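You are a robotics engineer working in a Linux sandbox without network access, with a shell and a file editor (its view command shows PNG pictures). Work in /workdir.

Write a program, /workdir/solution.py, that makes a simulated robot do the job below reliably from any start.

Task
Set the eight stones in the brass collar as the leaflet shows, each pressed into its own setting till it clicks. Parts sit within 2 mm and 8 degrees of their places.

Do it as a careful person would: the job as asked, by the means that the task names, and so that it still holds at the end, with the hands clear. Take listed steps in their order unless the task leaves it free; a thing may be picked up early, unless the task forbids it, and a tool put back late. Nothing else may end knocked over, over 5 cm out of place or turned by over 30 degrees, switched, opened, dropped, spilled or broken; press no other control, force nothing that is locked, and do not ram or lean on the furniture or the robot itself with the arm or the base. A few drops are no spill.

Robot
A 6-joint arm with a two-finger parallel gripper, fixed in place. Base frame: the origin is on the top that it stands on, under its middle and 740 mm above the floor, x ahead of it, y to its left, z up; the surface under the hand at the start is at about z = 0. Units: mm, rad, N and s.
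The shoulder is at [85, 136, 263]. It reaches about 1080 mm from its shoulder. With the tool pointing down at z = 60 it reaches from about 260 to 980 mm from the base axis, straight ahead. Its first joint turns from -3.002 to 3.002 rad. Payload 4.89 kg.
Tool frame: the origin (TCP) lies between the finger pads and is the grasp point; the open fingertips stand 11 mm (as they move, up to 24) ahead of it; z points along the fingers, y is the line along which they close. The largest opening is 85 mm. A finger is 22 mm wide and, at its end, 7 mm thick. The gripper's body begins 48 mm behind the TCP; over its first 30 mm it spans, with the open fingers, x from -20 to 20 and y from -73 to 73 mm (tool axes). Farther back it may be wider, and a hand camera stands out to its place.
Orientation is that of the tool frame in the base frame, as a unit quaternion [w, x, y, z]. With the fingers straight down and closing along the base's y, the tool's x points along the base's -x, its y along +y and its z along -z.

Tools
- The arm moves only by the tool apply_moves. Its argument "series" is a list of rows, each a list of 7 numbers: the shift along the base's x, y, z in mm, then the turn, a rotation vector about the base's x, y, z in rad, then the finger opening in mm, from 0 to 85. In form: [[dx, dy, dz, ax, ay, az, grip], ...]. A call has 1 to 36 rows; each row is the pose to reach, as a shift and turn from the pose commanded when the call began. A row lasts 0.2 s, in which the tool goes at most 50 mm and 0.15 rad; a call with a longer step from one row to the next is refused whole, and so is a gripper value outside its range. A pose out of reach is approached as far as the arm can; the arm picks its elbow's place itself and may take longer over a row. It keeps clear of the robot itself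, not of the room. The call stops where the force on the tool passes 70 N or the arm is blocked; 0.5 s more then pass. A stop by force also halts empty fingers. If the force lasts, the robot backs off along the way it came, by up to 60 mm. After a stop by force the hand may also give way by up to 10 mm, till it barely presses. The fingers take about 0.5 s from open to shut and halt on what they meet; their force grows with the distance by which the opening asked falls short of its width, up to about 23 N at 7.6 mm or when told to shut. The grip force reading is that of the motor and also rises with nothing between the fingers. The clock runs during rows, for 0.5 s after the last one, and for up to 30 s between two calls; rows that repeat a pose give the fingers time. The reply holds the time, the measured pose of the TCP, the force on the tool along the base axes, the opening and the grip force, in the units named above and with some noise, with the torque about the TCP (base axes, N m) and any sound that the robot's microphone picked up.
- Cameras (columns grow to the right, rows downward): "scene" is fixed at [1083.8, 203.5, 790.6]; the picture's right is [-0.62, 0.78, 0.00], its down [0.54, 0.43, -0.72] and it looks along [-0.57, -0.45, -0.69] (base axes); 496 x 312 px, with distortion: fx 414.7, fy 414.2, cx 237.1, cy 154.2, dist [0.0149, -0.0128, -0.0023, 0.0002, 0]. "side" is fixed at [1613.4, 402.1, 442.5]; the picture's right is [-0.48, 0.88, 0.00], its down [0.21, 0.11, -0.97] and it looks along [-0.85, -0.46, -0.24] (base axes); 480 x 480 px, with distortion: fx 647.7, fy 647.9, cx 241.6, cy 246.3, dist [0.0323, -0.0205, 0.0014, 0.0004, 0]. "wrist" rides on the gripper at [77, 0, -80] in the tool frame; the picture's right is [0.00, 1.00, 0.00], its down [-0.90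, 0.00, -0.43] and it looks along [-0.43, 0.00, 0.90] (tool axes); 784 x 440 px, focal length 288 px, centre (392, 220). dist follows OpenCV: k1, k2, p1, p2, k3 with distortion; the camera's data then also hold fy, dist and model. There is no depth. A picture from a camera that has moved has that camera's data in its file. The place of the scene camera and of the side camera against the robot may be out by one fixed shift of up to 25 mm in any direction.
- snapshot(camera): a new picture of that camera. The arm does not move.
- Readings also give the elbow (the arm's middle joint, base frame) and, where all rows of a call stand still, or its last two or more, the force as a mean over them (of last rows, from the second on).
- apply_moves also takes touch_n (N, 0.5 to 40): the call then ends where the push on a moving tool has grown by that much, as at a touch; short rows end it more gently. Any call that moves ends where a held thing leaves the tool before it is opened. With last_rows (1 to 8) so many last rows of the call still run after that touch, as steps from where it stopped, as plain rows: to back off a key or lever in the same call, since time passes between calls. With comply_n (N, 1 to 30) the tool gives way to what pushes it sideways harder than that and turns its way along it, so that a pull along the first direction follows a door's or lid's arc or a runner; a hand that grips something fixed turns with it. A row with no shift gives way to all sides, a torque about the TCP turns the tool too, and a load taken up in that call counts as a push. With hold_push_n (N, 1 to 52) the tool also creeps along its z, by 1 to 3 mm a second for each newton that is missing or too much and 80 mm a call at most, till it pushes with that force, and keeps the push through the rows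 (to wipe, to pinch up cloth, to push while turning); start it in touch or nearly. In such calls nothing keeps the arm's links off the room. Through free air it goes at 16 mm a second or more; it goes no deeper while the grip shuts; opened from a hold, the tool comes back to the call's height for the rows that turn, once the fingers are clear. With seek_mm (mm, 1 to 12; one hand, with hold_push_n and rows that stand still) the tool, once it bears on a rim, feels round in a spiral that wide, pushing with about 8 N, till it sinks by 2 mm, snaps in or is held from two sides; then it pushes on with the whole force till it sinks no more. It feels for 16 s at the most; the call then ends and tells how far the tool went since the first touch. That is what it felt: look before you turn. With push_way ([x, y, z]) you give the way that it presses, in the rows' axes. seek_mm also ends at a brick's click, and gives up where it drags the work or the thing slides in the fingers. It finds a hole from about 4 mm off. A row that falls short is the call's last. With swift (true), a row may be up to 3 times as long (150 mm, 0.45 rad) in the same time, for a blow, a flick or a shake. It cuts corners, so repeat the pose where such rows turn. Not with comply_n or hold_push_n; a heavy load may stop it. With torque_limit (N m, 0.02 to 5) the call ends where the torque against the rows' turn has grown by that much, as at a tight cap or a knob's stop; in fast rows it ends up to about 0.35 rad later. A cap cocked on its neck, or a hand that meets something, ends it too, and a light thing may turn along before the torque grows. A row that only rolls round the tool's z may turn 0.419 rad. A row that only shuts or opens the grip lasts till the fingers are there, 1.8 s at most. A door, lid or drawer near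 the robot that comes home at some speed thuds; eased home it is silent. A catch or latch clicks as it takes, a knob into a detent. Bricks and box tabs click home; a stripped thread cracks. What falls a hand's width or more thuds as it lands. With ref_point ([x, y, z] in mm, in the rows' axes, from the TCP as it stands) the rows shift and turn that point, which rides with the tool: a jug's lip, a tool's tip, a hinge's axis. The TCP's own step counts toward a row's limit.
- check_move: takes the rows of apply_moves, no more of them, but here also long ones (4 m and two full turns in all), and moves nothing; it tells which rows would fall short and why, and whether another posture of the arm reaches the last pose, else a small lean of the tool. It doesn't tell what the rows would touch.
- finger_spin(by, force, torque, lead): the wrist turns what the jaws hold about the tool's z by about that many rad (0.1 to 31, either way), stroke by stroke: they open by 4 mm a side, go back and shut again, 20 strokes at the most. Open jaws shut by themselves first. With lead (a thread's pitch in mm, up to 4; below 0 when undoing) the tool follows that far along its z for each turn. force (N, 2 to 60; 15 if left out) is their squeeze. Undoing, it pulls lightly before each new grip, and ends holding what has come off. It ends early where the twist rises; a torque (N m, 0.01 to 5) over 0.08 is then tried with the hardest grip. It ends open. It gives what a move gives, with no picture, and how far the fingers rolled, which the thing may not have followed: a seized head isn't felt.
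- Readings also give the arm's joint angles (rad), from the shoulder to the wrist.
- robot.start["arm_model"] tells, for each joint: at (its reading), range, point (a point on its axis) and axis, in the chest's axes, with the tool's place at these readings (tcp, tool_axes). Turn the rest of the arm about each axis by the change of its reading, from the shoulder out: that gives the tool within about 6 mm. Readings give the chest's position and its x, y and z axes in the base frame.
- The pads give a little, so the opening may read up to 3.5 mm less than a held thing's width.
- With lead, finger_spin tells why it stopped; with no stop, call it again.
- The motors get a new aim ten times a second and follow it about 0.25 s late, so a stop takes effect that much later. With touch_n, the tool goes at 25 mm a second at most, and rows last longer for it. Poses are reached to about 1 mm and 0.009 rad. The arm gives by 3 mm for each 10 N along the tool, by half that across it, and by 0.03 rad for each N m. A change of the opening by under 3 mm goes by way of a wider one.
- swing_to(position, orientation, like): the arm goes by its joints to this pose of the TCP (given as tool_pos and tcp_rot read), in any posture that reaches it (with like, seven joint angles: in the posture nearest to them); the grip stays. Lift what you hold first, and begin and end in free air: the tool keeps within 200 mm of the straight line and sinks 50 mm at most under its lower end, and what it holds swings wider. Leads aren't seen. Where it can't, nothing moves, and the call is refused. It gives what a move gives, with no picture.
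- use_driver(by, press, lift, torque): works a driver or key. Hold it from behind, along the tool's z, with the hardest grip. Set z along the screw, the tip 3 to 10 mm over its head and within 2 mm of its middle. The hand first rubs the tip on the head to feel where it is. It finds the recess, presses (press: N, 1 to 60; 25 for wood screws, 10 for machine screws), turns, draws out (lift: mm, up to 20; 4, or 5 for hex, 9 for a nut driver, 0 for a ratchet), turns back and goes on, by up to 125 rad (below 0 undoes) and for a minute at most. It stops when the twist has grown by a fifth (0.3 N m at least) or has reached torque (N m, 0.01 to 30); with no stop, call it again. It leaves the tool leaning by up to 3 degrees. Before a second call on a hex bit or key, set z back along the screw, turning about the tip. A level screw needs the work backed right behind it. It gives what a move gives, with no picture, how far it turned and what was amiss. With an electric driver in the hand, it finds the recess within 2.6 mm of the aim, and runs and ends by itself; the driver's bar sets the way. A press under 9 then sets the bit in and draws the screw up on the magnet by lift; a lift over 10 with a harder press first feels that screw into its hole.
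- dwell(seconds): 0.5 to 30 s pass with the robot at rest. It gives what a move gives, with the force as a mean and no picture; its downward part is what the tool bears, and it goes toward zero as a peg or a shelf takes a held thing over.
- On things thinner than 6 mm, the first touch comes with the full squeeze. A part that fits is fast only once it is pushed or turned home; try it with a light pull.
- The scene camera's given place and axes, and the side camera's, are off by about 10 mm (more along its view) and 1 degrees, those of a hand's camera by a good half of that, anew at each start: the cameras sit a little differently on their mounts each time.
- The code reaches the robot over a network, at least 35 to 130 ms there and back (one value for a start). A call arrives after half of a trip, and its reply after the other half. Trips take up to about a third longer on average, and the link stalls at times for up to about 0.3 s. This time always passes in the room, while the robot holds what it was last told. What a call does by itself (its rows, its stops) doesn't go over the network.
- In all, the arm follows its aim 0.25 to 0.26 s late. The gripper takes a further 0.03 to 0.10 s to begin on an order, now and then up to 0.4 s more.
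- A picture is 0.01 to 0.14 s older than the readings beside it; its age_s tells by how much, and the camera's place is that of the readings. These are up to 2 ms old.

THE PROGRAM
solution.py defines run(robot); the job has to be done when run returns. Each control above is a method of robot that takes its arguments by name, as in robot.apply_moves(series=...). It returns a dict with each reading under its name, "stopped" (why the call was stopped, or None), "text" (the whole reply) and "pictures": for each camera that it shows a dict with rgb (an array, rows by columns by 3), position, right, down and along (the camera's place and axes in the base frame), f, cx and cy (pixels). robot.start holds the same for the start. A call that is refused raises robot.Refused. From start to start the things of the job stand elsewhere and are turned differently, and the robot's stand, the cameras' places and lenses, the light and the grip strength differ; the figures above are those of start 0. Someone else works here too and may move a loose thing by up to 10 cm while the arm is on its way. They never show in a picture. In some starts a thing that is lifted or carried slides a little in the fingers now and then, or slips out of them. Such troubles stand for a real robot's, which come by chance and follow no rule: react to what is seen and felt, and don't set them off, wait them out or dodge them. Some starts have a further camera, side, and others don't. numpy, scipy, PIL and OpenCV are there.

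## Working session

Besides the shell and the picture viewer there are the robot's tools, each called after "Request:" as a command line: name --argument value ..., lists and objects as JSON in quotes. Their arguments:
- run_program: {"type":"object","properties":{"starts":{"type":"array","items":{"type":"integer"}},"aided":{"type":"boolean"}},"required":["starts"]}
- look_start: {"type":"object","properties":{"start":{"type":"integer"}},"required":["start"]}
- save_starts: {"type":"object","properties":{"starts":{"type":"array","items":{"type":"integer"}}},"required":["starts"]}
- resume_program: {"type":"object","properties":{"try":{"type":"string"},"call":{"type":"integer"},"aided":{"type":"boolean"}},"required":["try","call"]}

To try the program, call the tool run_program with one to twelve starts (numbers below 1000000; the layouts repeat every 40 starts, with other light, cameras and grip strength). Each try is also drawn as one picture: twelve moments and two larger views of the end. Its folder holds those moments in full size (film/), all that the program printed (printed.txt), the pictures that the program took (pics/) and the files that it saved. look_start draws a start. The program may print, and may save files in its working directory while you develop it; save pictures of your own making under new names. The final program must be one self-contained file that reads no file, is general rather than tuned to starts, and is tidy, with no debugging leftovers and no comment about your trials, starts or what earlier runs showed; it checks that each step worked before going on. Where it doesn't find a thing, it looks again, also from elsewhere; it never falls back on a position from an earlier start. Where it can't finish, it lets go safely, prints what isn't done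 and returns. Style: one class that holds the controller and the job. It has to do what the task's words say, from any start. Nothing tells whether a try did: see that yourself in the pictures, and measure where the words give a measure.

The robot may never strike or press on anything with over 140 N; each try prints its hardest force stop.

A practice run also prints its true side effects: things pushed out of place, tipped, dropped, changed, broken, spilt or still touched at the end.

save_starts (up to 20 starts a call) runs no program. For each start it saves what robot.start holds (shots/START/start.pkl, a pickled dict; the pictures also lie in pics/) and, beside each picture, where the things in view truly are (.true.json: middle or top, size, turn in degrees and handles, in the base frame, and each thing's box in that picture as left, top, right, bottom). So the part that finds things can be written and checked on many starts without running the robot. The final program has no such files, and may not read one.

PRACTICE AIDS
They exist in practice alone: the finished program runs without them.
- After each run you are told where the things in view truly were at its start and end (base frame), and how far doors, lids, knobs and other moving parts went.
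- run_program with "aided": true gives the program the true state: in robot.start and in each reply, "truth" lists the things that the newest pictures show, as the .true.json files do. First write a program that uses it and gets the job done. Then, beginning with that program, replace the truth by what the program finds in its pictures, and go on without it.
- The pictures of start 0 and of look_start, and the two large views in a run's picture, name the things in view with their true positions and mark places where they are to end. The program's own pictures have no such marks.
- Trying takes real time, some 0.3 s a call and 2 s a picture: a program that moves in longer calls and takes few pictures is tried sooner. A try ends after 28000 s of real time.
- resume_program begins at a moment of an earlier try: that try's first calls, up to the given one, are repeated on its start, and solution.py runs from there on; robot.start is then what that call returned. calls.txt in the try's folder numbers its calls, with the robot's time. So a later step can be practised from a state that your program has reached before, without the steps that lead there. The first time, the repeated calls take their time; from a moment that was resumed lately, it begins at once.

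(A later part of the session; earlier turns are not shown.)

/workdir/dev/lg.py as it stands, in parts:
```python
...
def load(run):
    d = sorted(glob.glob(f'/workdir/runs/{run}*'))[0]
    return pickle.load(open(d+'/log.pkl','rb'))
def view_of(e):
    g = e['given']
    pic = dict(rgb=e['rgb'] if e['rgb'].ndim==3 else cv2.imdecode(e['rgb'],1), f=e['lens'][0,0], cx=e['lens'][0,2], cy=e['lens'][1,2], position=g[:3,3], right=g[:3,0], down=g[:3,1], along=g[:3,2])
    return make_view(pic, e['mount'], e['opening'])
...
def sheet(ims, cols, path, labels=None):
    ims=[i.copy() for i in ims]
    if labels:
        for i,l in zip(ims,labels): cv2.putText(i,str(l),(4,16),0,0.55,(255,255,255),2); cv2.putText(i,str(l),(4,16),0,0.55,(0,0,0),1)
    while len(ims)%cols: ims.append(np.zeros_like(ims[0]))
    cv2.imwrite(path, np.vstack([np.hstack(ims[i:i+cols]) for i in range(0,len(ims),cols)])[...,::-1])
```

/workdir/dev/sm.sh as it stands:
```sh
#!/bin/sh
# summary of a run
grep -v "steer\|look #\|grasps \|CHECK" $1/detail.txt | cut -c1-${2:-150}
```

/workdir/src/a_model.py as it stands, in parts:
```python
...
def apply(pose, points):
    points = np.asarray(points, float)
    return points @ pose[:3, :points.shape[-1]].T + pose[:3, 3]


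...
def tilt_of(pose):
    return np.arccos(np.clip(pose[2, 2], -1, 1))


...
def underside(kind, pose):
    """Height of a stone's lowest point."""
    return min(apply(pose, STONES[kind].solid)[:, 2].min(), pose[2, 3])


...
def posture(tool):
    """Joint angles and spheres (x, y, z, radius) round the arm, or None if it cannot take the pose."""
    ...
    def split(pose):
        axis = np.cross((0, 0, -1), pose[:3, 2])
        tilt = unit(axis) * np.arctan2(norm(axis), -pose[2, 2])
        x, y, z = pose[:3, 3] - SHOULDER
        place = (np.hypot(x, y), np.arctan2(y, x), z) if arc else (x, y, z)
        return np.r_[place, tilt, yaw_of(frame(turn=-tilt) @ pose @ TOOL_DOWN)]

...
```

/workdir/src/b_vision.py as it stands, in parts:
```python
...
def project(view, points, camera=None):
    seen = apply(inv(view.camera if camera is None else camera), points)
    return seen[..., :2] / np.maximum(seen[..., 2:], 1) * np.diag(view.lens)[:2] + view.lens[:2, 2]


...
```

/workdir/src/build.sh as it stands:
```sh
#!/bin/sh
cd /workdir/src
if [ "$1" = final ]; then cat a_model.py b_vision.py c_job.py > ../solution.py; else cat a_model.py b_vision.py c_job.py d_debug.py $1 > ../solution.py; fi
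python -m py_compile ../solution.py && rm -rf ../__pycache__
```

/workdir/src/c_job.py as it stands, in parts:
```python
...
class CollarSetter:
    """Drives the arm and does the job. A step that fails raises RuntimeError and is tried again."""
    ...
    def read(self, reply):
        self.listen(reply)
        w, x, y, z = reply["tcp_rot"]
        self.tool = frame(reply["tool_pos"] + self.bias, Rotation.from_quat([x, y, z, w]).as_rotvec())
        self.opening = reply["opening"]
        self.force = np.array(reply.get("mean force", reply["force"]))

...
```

```bash
cd /workdir; for s in 0 31 30; do echo "--- $s"; grep -v steer runs/015_start$s/detail.txt | grep -B7 -A3 -m1 "forearm on" | cut -c1-200; done
```

```text
--- 0
      grasps 249 best cost 40.0 ready False open 8.0 lean 41 0.3s
    look #75 t=483.0 approach/set_stone tool [ 450.9  -354.88   72.08]
      refit jade n=3 [449.7 -347.7 31.4 yaw 177.1 tilt 178.1] q 0.60  (free tilt 178.1 q 0.60)
      grasps 249 best cost 39.7 ready False open 8.0 lean 41 0.3s
   t=483.0 PICK cost 39.7 ready False cramped False lean 41 tilt 178
   t=490.4 held [ 5.37  0.   15.61] op 18.1 width 17.6
   t=490.4 ASIDE
   t=496.9 heard None stop stopped in row 1: the arm was blocked (forearm on something  z 62.3 F [0.6, 0.5, -0.9] op 18.1
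Trouble: stopped in row 1: the arm was blocked (forearm on something outside)
   t=497.7 ASIDE
   t=500.5 heard None stop stopped in row 3: the arm was blocked (forearm on something  z 50.0 F [0.7, -0.5, -0.2] op 18.1
--- 31
      grasps 249 best cost 39.8 ready False open 8.0 lean 41 0.3s
    look #110 t=840.0 approach/set_stone tool [ 490.38 -193.78   72.2 ]
      refit lapis n=3 [484.3 -190.5 32.6 yaw -158.1 tilt 178.2] q 0.57  (free tilt 178.2 q 0.57)
      grasps 250 best cost 39.4 ready False open 8.0 lean 41 0.3s
   t=840.0 PICK cost 39.4 ready False cramped False lean 41 tilt 178
   t=847.9 held [ 5.47 -0.   16.05] op 20.2 width 19.5
   t=847.9 ASIDE
   t=863.9 heard None stop stopped in row 6: the arm was blocked (forearm on something  z 42.3 F [0.0, 0.3, 0.0] op 20.2
Trouble: stopped in row 6: the arm was blocked (forearm on something outside)
   t=864.9 ASIDE
   t=868.2 heard None stop stopped in row 6: the arm was blocked (forearm on something  z 42.5 F [-0.3, -0.2, 0.2] op 20.2
--- 30
      grasps 239 best cost 40.4 ready False open 8.0 lean 41 0.3s
    look #55 t=422.2 approach/set_stone tool [ 414.53 -283.49   71.58]
      refit lapis n=3 [408.8 -285.8 32.2 yaw -113.5 tilt 177.6] q 0.58  (free tilt 177.6 q 0.58)
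      grasps 241 best cost 38.7 ready False open 8.0 lean 41 0.3s
   t=422.2 PICK cost 38.7 ready False cramped False lean 41 tilt 178
   t=431.9 held [ 4.86  0.   16.61] op 20.0 width 19.5
   t=431.9 ASIDE
   t=445.3 heard None stop stopped in row 4: the arm was blocked (forearm on something  z 55.0 F [-0.7, 0.2, -0.2] op 20.0
Trouble: stopped in row 4: the arm was blocked (forearm on something outside)
   t=446.1 ASIDE
   t=449.9 heard None stop stopped in row 4: the arm was blocked (forearm on something  z 54.9 F [-1.1, -0.4, -0.5] op 20.0
```

View /workdir/runs/015_start30/film.png

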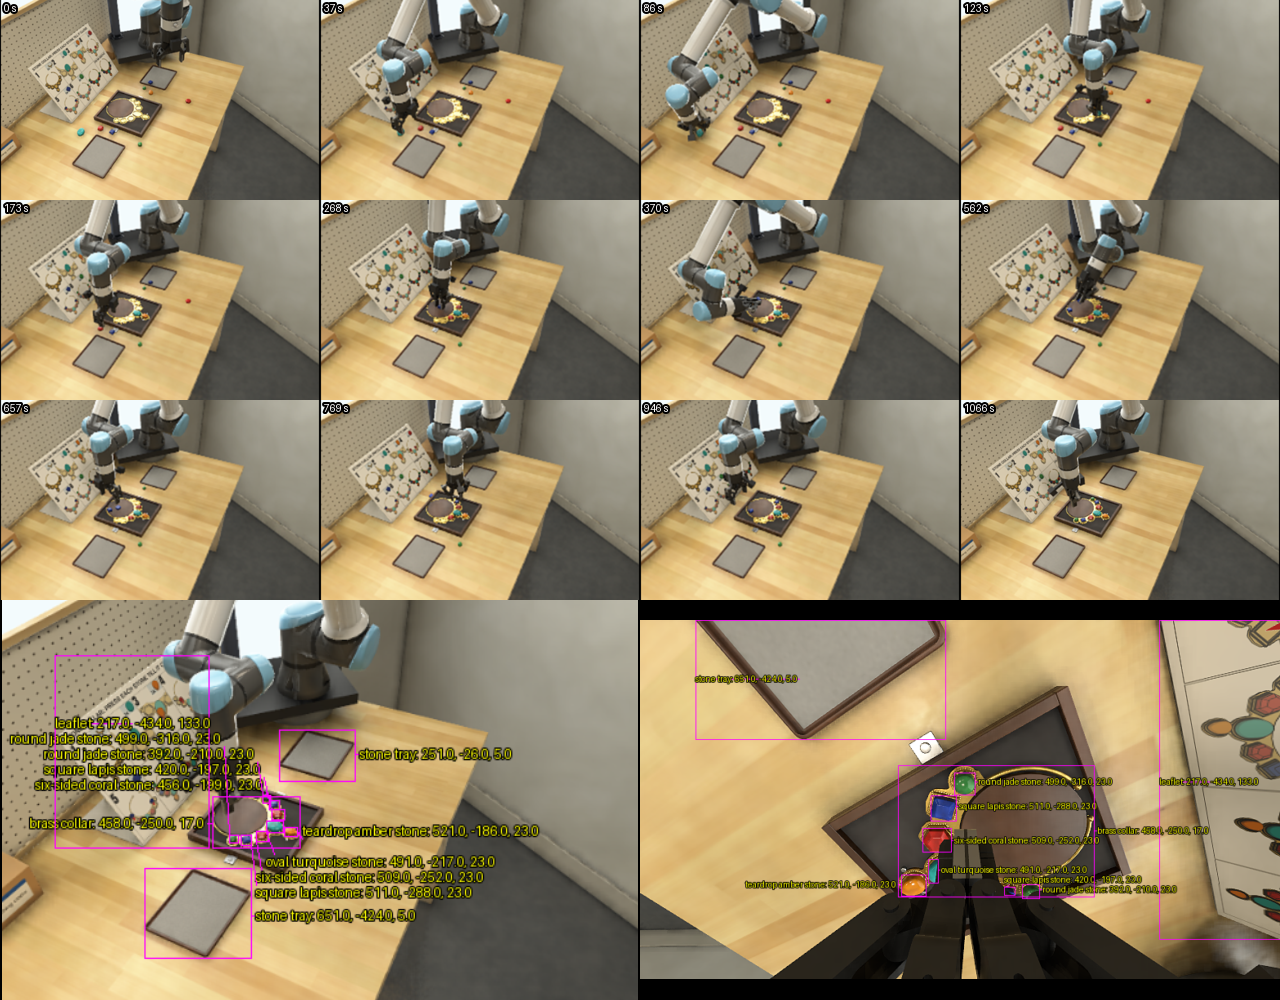

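```bash
cd /workdir && cat > dev/u6.py <<'EOF'
exec(open('/workdir/dev/lg.py').read())
np.set_printoptions(suppress=True, precision=1, linewidth=220)
import sys
L=load(sys.argv[1]); kinds=sys.argv[2].split(',')
last=None
for i,e in enumerate(L):
    if 'fit' in e and e['fit'][0] in kinds and 'aslant' in e['caller']:
        kind,pose=e['fit']; c=apply(pose,(0,0,6.5))
        t=min([t for t in e['truth'] if kind in t['name']],key=lambda t:norm(np.array(t['centre'])-c))
        print(i,e['t'],kind,c,'tilt',round(np.degrees(tilt_of(pose))),'under',round(underside(kind,pose),1),'| true',t['centre'],t['tilt'],t['foot_top_z'])
EOF
echo 30; python dev/u6.py 015_start30 lapis,jade; echo 31; python dev/u6.py 015_start31 lapis;  echo 0; python dev/u6.py 015_start0 jade,amber
```

```text
30
33 248.4 lapis [ 550.2 -349.3    8. ] tilt 11 under 0.2 | true [551.0, -349.0, 9.0] 13 [-2.0, 19.0]
36 273.9 lapis [ 424.9 -280.2   27.3] tilt 0 under 20.8 | true [425.0, -281.0, 26.0] 0 [19.0, 32.0]
40 298.7 lapis [ 421.7 -165.1   26.1] tilt 0 under 19.6 | true [421.0, -164.0, 23.0] 133 [5.0, 41.0]
43 316.8 lapis [ 423.  -165.9   25.8] tilt 31 under 15.6 | true [422.0, -164.0, 23.0] 141 [7.0, 39.0]
46 350.6 lapis [ 425.7 -280.5   25.8] tilt 176 under 18.8 | true [426.0, -281.0, 26.0] 180 [19.0, 32.0]
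50 382.9 lapis [ 418.5 -265.1   27.2] tilt 177 under 20.3 | true [419.0, -266.0, 26.0] 180 [19.0, 32.0]
54 413.7 lapis [ 409.  -285.9   26.1] tilt 177 under 19.1 | true [410.0, -286.0, 26.0] 180 [19.0, 32.0]
57 469.1 lapis [285.  -82.6  11.1] tilt 0 under 4.6 | true [285.0, -83.0, 11.0] 0 [4.0, 17.0]
60 495.1 lapis [ 425.6 -280.4   24.6] tilt 178 under 17.8 | true [426.0, -281.0, 26.0] 0 [19.0, 32.0]
64 523.2 lapis [ 424.3 -276.8   30.7] tilt 91 under 20.9 | true [425.0, -277.0, 29.0] 90 [11.0, 47.0]
68 550.5 lapis [ 424.1 -276.6   24.5] tilt 178 under 17.8 | true [425.0, -277.0, 26.0] 0 [19.0, 32.0]
72 578.3 lapis [ 418.4 -267.    24.3] tilt 178 under 17.6 | true [419.0, -268.0, 26.0] 0 [19.0, 32.0]
76 605.6 lapis [ 425.1 -279.2   30.7] tilt 91 under 20.8 | true [426.0, -280.0, 29.0] 90 [11.0, 47.0]
80 633.0 lapis [ 423.1 -276.    24.2] tilt 177 under 17.4 | true [424.0, -277.0, 26.0] 0 [19.0, 32.0]
84 662.3 lapis [ 430.4 -290.8   26.8] tilt 177 under 20.0 | true [431.0, -291.0, 26.0] 180 [19.0, 32.0]
88 690.3 lapis [ 417.3 -266.2   26.5] tilt 177 under 19.7 | true [418.0, -267.0, 26.0] 180 [19.0, 32.0]
92 719.1 lapis [ 409.9 -267.2   27.1] tilt 177 under 20.2 | true [410.0, -268.0, 26.0] 180 [19.0, 32.0]
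96 744.9 lapis [ 428.5 -330.7   27.1] tilt 0 under 20.6 | true [429.0, -331.0, 26.0] 0 [19.0, 32.0]
102 783.3 lapis [ 318.8 -300.2    9.3] tilt 0 under 2.8 | true [319.0, -300.0, 7.0] 180 [0.0, 13.0]
107 829.2 lapis [ 425.7 -280.3   26.6] tilt 176 under 19.6 | true [426.0, -281.0, 26.0] 180 [19.0, 32.0]
112 888.4 lapis [ 430.8 -297.8   26.1] tilt 177 under 19.3 | true [431.0, -298.0, 26.0] 180 [19.0, 32.0]
117 948.0 lapis [ 437.5 -326.7   26.8] tilt 0 under 20.3 | true [438.0, -327.0, 26.0] 0 [19.0, 32.0]
121 973.6 jade [ 653.8 -253.8    6.1] tilt 0 under -0.4 | true [654.0, -254.0, 7.0] 0 [0.0, 13.0]
125 1013.8 jade [ 313.9 -127.3    6.3] tilt 0 under -0.2 | true [314.0, -127.0, 7.0] 0 [0.0, 13.0]
31
30 215.5 lapis [791.1  91.6   7.2] tilt 0 under 0.7 | true [791.0, 91.0, 7.0] 0 [0.0, 13.0]
34 250.0 lapis [182.  -35.9   7.2] tilt 0 under 0.7 | true [182.0, -36.0, 7.0] 0 [0.0, 13.0]
37 274.4 lapis [181.9 -35.9   7. ] tilt 0 under 0.5 | true [182.0, -36.0, 7.0] 0 [0.0, 13.0]
40 305.4 lapis [ 497.7 -198.8   23.7] tilt 180 under 17.1 | true [498.0, -199.0, 26.0] 0 [19.0, 32.0]
44 333.6 lapis [ 513.1 -190.5   23.8] tilt 78 under 12.9 | true [512.0, -191.0, 26.0] 180 [19.0, 32.0]
48 362.3 lapis [ 490.  -201.5   29.5] tilt 0 under 23.0 | true [490.0, -202.0, 26.0] 180 [19.0, 32.0]
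53 406.0 lapis [ 500.8 -198.    24.8] tilt 171 under 17.4 | true [500.0, -197.0, 26.0] 180 [19.0, 32.0]
57 434.6 lapis [ 481.7 -187.8   26.6] tilt 176 under 19.7 | true [482.0, -188.0, 26.0] 180 [19.0, 32.0]
61 468.4 lapis [ 516.5 -187.8   26.3] tilt 178 under 19.6 | true [516.0, -188.0, 26.0] 180 [19.0, 32.0]
65 497.1 lapis [ 520.4 -193.9   25.9] tilt 179 under 19.3 | true [520.0, -194.0, 26.0] 180 [19.0, 32.0]
69 528.5 lapis [ 518.7 -191.1   26.3] tilt 178 under 19.6 | true [518.0, -192.0, 26.0] 180 [19.0, 32.0]
73 558.4 lapis [ 517.6 -190.5   29.3] tilt 0 under 22.8 | true [517.0, -191.0, 26.0] 180 [19.0, 32.0]
78 603.8 lapis [ 502.3 -198.2   24.6] tilt 171 under 17.0 | true [501.0, -198.0, 26.0] 180 [19.0, 32.0]
82 639.7 lapis [ 502.8 -195.8   29.6] tilt 83 under 17.8 | true [504.0, -196.0, 32.0] 90 [19.0, 44.0]
84 645.4 lapis [ 503.6 -198.2   28.7] tilt 89 under 18.6 | true [504.0, -196.0, 32.0] 90 [19.0, 44.0]
87 654.9 lapis [ 503.4 -198.6   27.7] tilt 89 under 17.1 | true [504.0, -196.0, 32.0] 90 [19.0, 44.0]
89 660.6 lapis [ 504.2 -195.5   30.7] tilt 90 under 18.1 | true [504.0, -196.0, 32.0] 90 [19.0, 44.0]
93 689.2 lapis [ 501.9 -196.2   25.4] tilt 178 under 18.7 | true [502.0, -196.0, 26.0] 180 [19.0, 32.0]
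97 717.7 lapis [ 497.8 -214.7   25.9] tilt 176 under 18.9 | true [498.0, -215.0, 26.0] 180 [19.0, 32.0]
101 752.1 lapis [ 485.4 -189.3   25.6] tilt 176 under 18.6 | true [485.0, -189.0, 26.0] 180 [19.0, 32.0]
105 795.0 lapis [ 507.1 -213.9   26.1] tilt 177 under 19.3 | true [507.0, -214.0, 26.0] 180 [19.0, 32.0]
109 831.3 lapis [ 484.7 -190.6   25.5] tilt 176 under 18.5 | true [484.0, -191.0, 26.0] 180 [19.0, 32.0]
113 885.8 lapis [ 514.6 -217.4   26.3] tilt 177 under 19.5 | true [514.0, -218.0, 26.0] 180 [19.0, 32.0]
117 922.6 lapis [ 514.6 -187.8   29.2] tilt 0 under 22.7 | true [514.0, -188.0, 26.0] 180 [19.0, 32.0]
122 961.8 lapis [ 500.4 -198.5   28.6] tilt 0 under 22.1 | true [500.0, -198.0, 26.0] 180 [19.0, 32.0]
125 984.0 lapis [ 499.9 -198.2   24.3] tilt 172 under 17.0 | true [499.0, -198.0, 26.0] 180 [19.0, 32.0]
129 1015.7 lapis [ 486.4 -189.    25.7] tilt 173 under 18.3 | true [486.0, -189.0, 26.0] 180 [19.0, 32.0]
133 1056.5 lapis [ 505.5 -213.6   26.5] tilt 176 under 19.6 | true [505.0, -214.0, 26.0] 180 [19.0, 32.0]
137 1090.5 lapis [ 484.2 -189.3   26.5] tilt 175 under 19.4 | true [484.0, -190.0, 26.0] 180 [19.0, 32.0]
141 1133.9 lapis [ 510.7 -213.7   26.3] tilt 176 under 19.4 | true [511.0, -214.0, 26.0] 180 [19.0, 32.0]
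145 1167.5 lapis [ 483.9 -191.6   25.2] tilt 175 under 18.1 | true [483.0, -192.0, 26.0] 180 [19.0, 32.0]
149 1218.4 lapis [ 506.1 -213.6   26.4] tilt 176 under 19.5 | true [506.0, -214.0, 26.0] 180 [19.0, 32.0]
0
15 81.3 amber [181.5 -46.9   6.5] tilt 0 under 0.0 | true [182.0, -47.0, 7.0] 0 [0.0, 13.0]
20 122.7 amber [173.4 -48.4   7.1] tilt 0 under 0.6 | true [174.0, -49.0, 7.0] 0 [0.0, 13.0]
23 148.9 amber [173.3 -48.4   7.1] tilt 0 under 0.6 | true [174.0, -49.0, 7.0] 0 [0.0, 13.0]
67 413.5 jade [ 595.4 -190.6    6.8] tilt 0 under 0.3 | true [595.0, -191.0, 7.0] 0 [0.0, 13.0]
71 449.0 jade [ 257.1 -113.9   11.6] tilt 0 under 5.1 | true [257.0, -114.0, 11.0] 0 [4.0, 17.0]
74 479.2 jade [ 449.5 -347.4   25. ] tilt 179 under 18.2 | true [450.0, -347.0, 26.0] 0 [19.0, 32.0]
79 527.3 jade [ 455.  -336.9   26.2] tilt 176 under 19.4 | true [455.0, -338.0, 26.0] 180 [19.0, 32.0]
83 557.8 jade [ 465.2 -332.    25.4] tilt 177 under 18.6 | true [465.0, -332.0, 26.0] 180 [19.0, 32.0]
87 591.3 jade [ 436.7 -337.9   26.3] tilt 177 under 19.5 | true [437.0, -338.0, 26.0] 180 [19.0, 32.0]
92 640.7 jade [ 450.4 -364.9   30. ] tilt 50 under 19.5 | true [449.0, -366.0, 28.0] 131 [16.0, 39.0]
96 668.4 jade [ 447.  -350.1   29.1] tilt 84 under 19.7 | true [447.0, -351.0, 28.0] 90 [18.0, 38.0]
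100 694.8 jade [ 471.  -362.5   26.1] tilt 178 under 19.3 | true [471.0, -363.0, 26.0] 180 [19.0, 32.0]
105 736.9 jade [ 443.  -339.3   29. ] tilt 132 under 20.2 | true [443.0, -340.0, 28.0] 131 [14.0, 41.0]
109 769.7 jade [ 451.4 -348.    27.3] tilt 0 under 20.8 | true [452.0, -349.0, 26.0] 0 [19.0, 32.0]
```

```bash
cd /workdir; grep -v steer runs/015_start0/detail.txt | awk '/== t=.* amber/{f=1} f' | grep -v "MEASURE" | uniq -c -w 60 | head -48 | cut -c1-290; grep -n " 49[5-7]\.[0-9] s" runs/015_start0/calls.txt; grep " 44[3-5]\.[0-9] s" runs/015_start30/calls.txt
```

```text
      1 == t=67.2 amber clicks 1
      2         CHECK would fall short: row 19 (row 19: the arm would meet the robot's body; short by 10.0 mm and 0.07 rad; no clear posture reaches the last pose from here; it does with the tool turned by [-0.07, 0.244, 0.052] rad about the base axes)
      1         CHECK would fall short: row 19, 20 (row 19: the arm would meet the robot's body; short by 7.0 mm and 0.052 rad; no clear posture reaches the last pose from here; it does with the tool turned by [-0.07, 0.244, 0.052] rad about the base a
      1     look #14 t=72.5 look_at/inspect tool [257.85 -48.78 114.26]
      1         CHECK would fall short: row 12, 13, 14, 15, 16, 17, 18, 19, 20, 21, 22, 23, 24, 25, 26, 27, 28, 29 (row 12: the arm would meet the robot's body; short by 3.0 mm and 0.14 rad; another posture of the arm reaches the last pose)
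      1     look #15 t=81.3 look_at/look_aslant tool [ 233.98 -130.16   74.42]
      1       refit amber n=2 [181.5 -46.9 0.0 yaw -81.5 tilt 0.0] q 0.86  (free tilt 1.9 q 0.74)
      1       grasps 6 best cost 48.0 ready False open 3.0 lean 41 0.1s
      1     look #16 t=94.4 approach/set_stone tool [189.56 -42.86  52.18]
      1       refit amber n=3 [181.6 -46.9 1.0 yaw -82.8 tilt 0.0] q 0.70  (free tilt 1.7 q 0.68)
      1       grasps 6 best cost 45.3 ready False open 3.0 lean 41 0.1s
      1    t=94.4 PICK cost 45.3 ready False cramped False lean 41 tilt 0
      1    t=99.5 heard None stop stopped in row 3: the held thing left the tool; the commande z 41.1 F [-0.2, 0.4, 0.4] op 0.0
      1 Trouble: stopped in row 3: the held thing left the tool
      1 == t=100.7 amber clicks 1
      2         CHECK would fall short: row 5, 6, 7, 8 (row 5: the arm would meet the robot's body; short by 9.0 mm and 0.105 rad; no clear posture reaches the last pose from here; it does with the tool turned by [-0.157, 0.209, 0.052] rad about the ba
      1         CHECK would fall short: row 10 (row 10: the arm would meet the robot's body; short by 14.0 mm and 0.0 rad; no clear posture reaches the last pose from here; it does with the tool turned by [-0.157, 0.209, 0.052] rad about the base axes)
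      1         CHECK would fall short: row 5, 6, 7, 8, 9, 10, 11, 12, 13, 15 (row 5: the arm would meet the robot's body; short by 3.0 mm and 0.052 rad; no clear posture reaches the last pose from here; it does with the tool turned by [-0.209, 0.157, 
      1         CHECK would fall short: row 6, 7, 8, 9, 10, 11, 12, 13, 15 (row 6: the arm would meet the robot's body; short by 7.0 mm and 0.122 rad; no clear posture reaches the last pose from here; it does with the tool turned by [-0.209, 0.157, 0.0
      1         CHECK would fall short: row 17 (row 17: the arm would meet the robot's body; short by 16.0 mm and 0.0 rad; no clear posture reaches the last pose from here; it does with the tool turned by [-0.209, 0.157, 0.07] rad about the base axes)
      1 Trouble: the arm fell short of its aim
      1 == t=103.6 amber clicks 1
      1     look #17 t=108.8 look_at/<genexpr> tool [ 281.07 -316.16  296.34]
      1     look #18 t=112.3 look_at/<genexpr> tool [ 650.17 -312.98  295.05]
      3         CHECK would fall short: row 12 (row 12: the arm would meet the robot's body; short by 7.0 mm and 0.017 rad; no clear posture reaches the last pose from here; it does with the tool turned by [-0.07, 0.244, 0.052] rad about the base axes)
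      1     look #19 t=116.7 look_at/inspect tool [ 215.34 -119.72  112.38]
      1         CHECK would fall short: row 5, 6, 7, 8, 9, 10, 11, 12, 13, 14, 15, 16, 17, 18 (row 5: the arm would meet the robot's body; short by 6.0 mm and 0.14 rad; another posture of the arm reaches the last pose)
      1         CHECK would fall short: row 7, 8, 9, 10, 11, 12, 13, 14, 15, 16, 17, 18 (row 7: the arm would meet the robot's body; short by 8.0 mm and 0.157 rad; another posture of the arm reaches the last pose)
      1         CHECK would fall short: row 5, 6, 7, 8, 9, 10, 11, 12, 13, 14, 15, 16, 17, 18 (row 5: the arm would meet the robot's body; short by 6.0 mm and 0.14 rad; another posture of the arm reaches the last pose)
      1     look #20 t=122.7 look_at/look_aslant tool [259.68 -97.79  72.34]
      1       refit amber n=2 [173.4 -48.4 0.6 yaw -80.9 tilt 0.0] q 0.59  (free tilt 3.1 q 0.61)
      1       grasps 2 best cost 32.3 ready False open 5.0 lean 41 0.1s
      1     look #21 t=133.9 approach/set_stone tool [181.41 -50.14  50.89]
      1       refit amber n=3 [173.5 -48.3 1.0 yaw -80.4 tilt 0.0] q 0.59  (free tilt 1.1 q 0.60)
      1       grasps 2 best cost 30.9 ready False open 5.0 lean 41 0.1s
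      1    t=133.9 PICK cost 30.9 ready False cramped False lean 41 tilt 0
      1    t=137.2 heard None stop stopped in row 3: the force on the tool changed by as much a z 31.7 F [-0.2, -0.3, 0.2] op 27.1
      1 Trouble: the fingers met something beside the amber stone
      1 == t=138.6 amber clicks 1
      1     look #22 t=140.8 look_at/inspect tool [250.2  -58.3  114.55]
      1     look #23 t=148.9 look_at/look_aslant tool [ 255.12 -104.65   74.  ]
      1       refit amber n=2 [173.3 -48.4 0.6 yaw -80.3 tilt 0.0] q 0.78  (free tilt 2.6 q 0.82)
      1       grasps 2 best cost 43.4 ready False open 3.0 lean 41 0.1s
      1     look #24 t=160.1 approach/set_stone tool [178.91 -52.12  54.36]
      1       refit amber n=3 [173.5 -48.4 1.1 yaw -80.5 tilt 0.0] q 0.79  (free tilt 1.9 q 0.81)
      1       grasps 2 best cost 42.1 ready False open 3.0 lean 41 0.1s
      1    t=160.1 NUDGE
      1    t=167.9 heard None stop stopped in row 6: the force on the tool changed by as much a z 29.9 F [-1.0, -1.0, 0.4] op 0.0
522:522 495.0 s apply_moves
523:523 496.9 s apply_moves
524:524 497.7 s apply_moves
525:525 497.8 s check_move
437 443.2 s apply_moves
438 445.3 s apply_moves
```

```bash
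cd /workdir && cat > dev/u7.py <<'EOF'
exec(open('/workdir/dev/lg.py').read())
L=load('015_start0')
ims=[]
for i in (14,15,16,17):
    v=view_of(L[i]); im=v.rgb.astype(np.uint8).copy()
    box=np.array([(160,y,z) for y in np.arange(-210,211,5) for z in (0,102)],float)
    for p in project(v,box):
        if abs(p).max()<2000: cv2.circle(im,(int(p[0]),int(p[1])),1,(255,0,0),-1)
    ims.append(im)
sheet(ims,2,'dev/o.png',[14,15,16,17])
EOF
python dev/u7.py
```

```text
(no output)
```

View /workdir/dev/o.png

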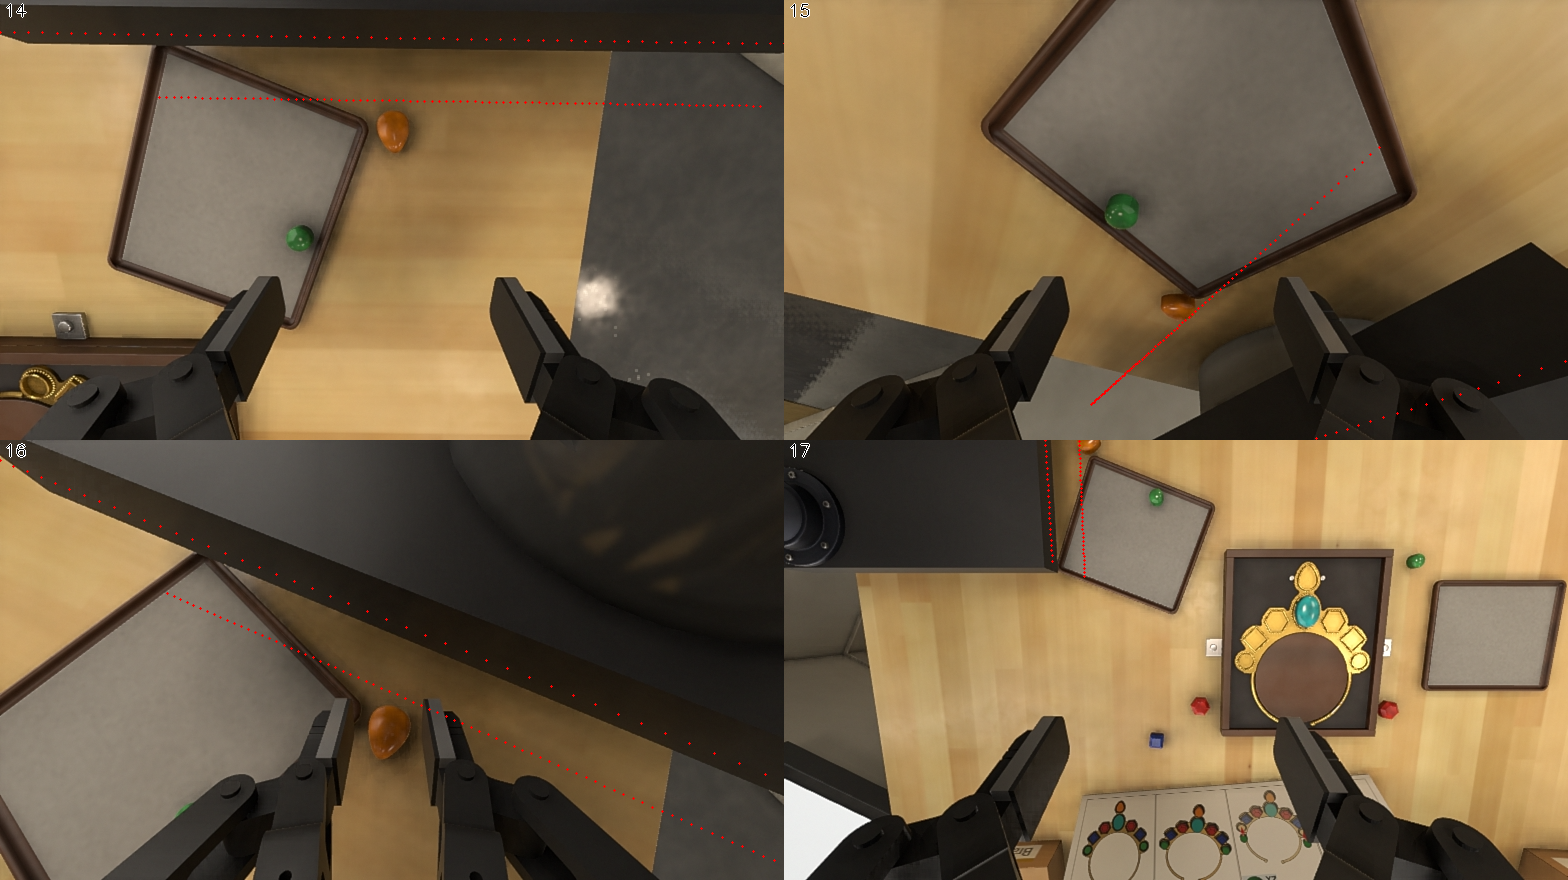

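```bash
cd /workdir && cat > dev/x_blk.py <<'EOF'

def run(robot):
    s = robot.start
    print(s['text'][:700])
    d = CollarSetter(robot)
    j, sp = posture(d.tool)
    print('tool', d.tool.round(3).tolist()); print('model joints', j); print(sp.round(0))
    print('am', s.get('arm_model'))
    for c in ('scene','side','wrist'):
        try: robot.snapshot(camera=c)
        except Exception as e: print(e)
EOF
sh src/build.sh ../dev/x_blk.py
```

```text
(no output)
```

Request:
resume_program --try "015_start30" --call 438 --aided true

```text
start 30: the program ran to its end; ended at 446 s after 3 calls; force stops 0; side effects: w stone square is still touched; picture: runs/016_start30/film.png
truly, at the start (base frame, mm): oval turquoise stone middle [503.0, -478.0, 7.0], turned -117.0 degrees; teardrop amber stone middle [357.0, -106.0, 7.0], turned -100.0 degrees; six-sided coral stone middle [479.0, 45.0, 7.0], turned 56.0 degrees; six-sided coral stone middle [510.0, -393.0, 7.0], turned 99.0 degrees; square lapis stone middle [551.0, -349.0, 9.0], turned -101.0 degrees; square lapis stone middle [284.0, -84.0, 11.0], turned 163.0 degrees; round jade stone middle [654.0, -254.0, 7.0], turned 126.0 degrees; round jade stone middle [314.0, -127.0, 7.0], turned 128.0 degrees; brass collar middle [458.0, -249.0, 17.0], turned 135.0 degrees; stone tray middle [251.0, -26.0, 5.0], turned 136.0 degrees
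truly, at the end (base frame, mm): oval turquoise stone middle [490.0, -216.0, 23.0], turned 134.0 degrees; teardrop amber stone middle [521.0, -185.0, 23.0], turned 136.0 degrees; six-sided coral stone middle [455.0, -198.0, 23.0], turned 75.0 degrees; six-sided coral stone middle [508.0, -251.0, 23.0], turned 14.0 degrees; square lapis stone middle [425.0, -286.0, 54.0], turned -160.0 degrees; square lapis stone middle [284.0, -84.0, 11.0], turned 163.0 degrees; round jade stone middle [654.0, -254.0, 7.0], turned 126.0 degrees; brass collar middle [457.0, -249.0, 17.0], turned 135.0 degrees; leaflet middle [217.0, -434.0, 133.0], turned 136.0 degrees; stone tray middle [651.0, -424.0, 5.0], turned 135.0 degrees; stone tray middle [251.0, -26.0, 5.0], turned 136.0 degrees
t: 445.3
tool_pos: [422.5, -263.0, 55.4]
tcp_rot: [0.347, 0.637, -0.566, 0.392]
force: [0.8, -0.5, -0.3]
torque: [0.0, -0.01, -0.03]
opening: 20.1
grip_force: 39.9
joint angles: [-0.55, 1.096, 0.0, 2.381, 4.363, 2.344, -2.621]
elbow: [385.4, -189.9, 458.4]
joints allow a turn about the tool's z of: [5.585, -0.349]
the forearm leant on something, up to 88 N
chest position: [0.0, 0.1, 263.0]
chest axes: [[1.0, 0.0, 0.0], [0.0, 1.0, 0.0], [0.0, 0.0, 1.0]]
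hardest press of base, trunk or arm so far: 76 N
stops so far: 1
stopped in row 4: the arm was blocked (forearm on something outside); the commanded pose is now the measured one
tool [[0.052, -0.993, 0.107, 422.5], [-0.449, -0.119, -0.886, -263.0], [0.892, -0.002, -0.452, 55.4], [0.0, 0.0, 0.0, 1.0]]
model joints [-0.55  1.09  2.38  4.36  2.35 -2.62]
[[ 265. -143.   87.   48.]
 [ 304.  -79.   87.   48.]
 [ 351.   -2.   87.   48.]
 [ 291. -141.  149.   48.]
 [ 309. -152.  211.   48.]
 [ 328. -163.  273.   48.]
 [ 346. -175.  334.   48.]
 [ 364. -186.  396.   48.]
 [ 382. -197.  458.   65.]
 [ 452.  -83.  458.   65.]
 [ 372.  -33.  409.   65.]
 [ 291.   16.  360.   65.]]
am {'at': [-0.44925, -0.03089, 0.0, 1.9881, 1.95721, 1.5708, -0.44977], 'range': [[-2.96706, 2.96706], [-1.65806, 1.95477], [0.0, 0.0], [0.03491, 2.86234], [-1.15192, 4.76475], [-2.96706, 2.96706], [-3.05433, 3.05433]], 'point': [[60.0, 0.0, 0.0], [119.9, 124.3, 0.0], [119.9, 124.3, 0.0], [51.2, 12.0, 424.8], [378.3, -145.7, 277.1], [433.4, -31.3, 277.1], [523.5, -74.8, 177.1]], 'axis': [[0.0, 0.0, 1.0], [0.4344, 0.9007, 0.0], [0.0, 0.0, 0.0], [0.4344, 0.9007, 0.0], [-0.4344, -0.9007, 0.0], [-0.9007, 0.4344, 0.0], [0.0, 0.0, -1.0]], 'slides': [False, False, False, False, False, False, False], 'tcp': [523.5, -74.8, 35.1], 'tool_axes': [[-1.0, -0.0004, 0.0], [-0.0004, 1.0, 0.0], [0.0, 0.0, -1.0]]}
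```

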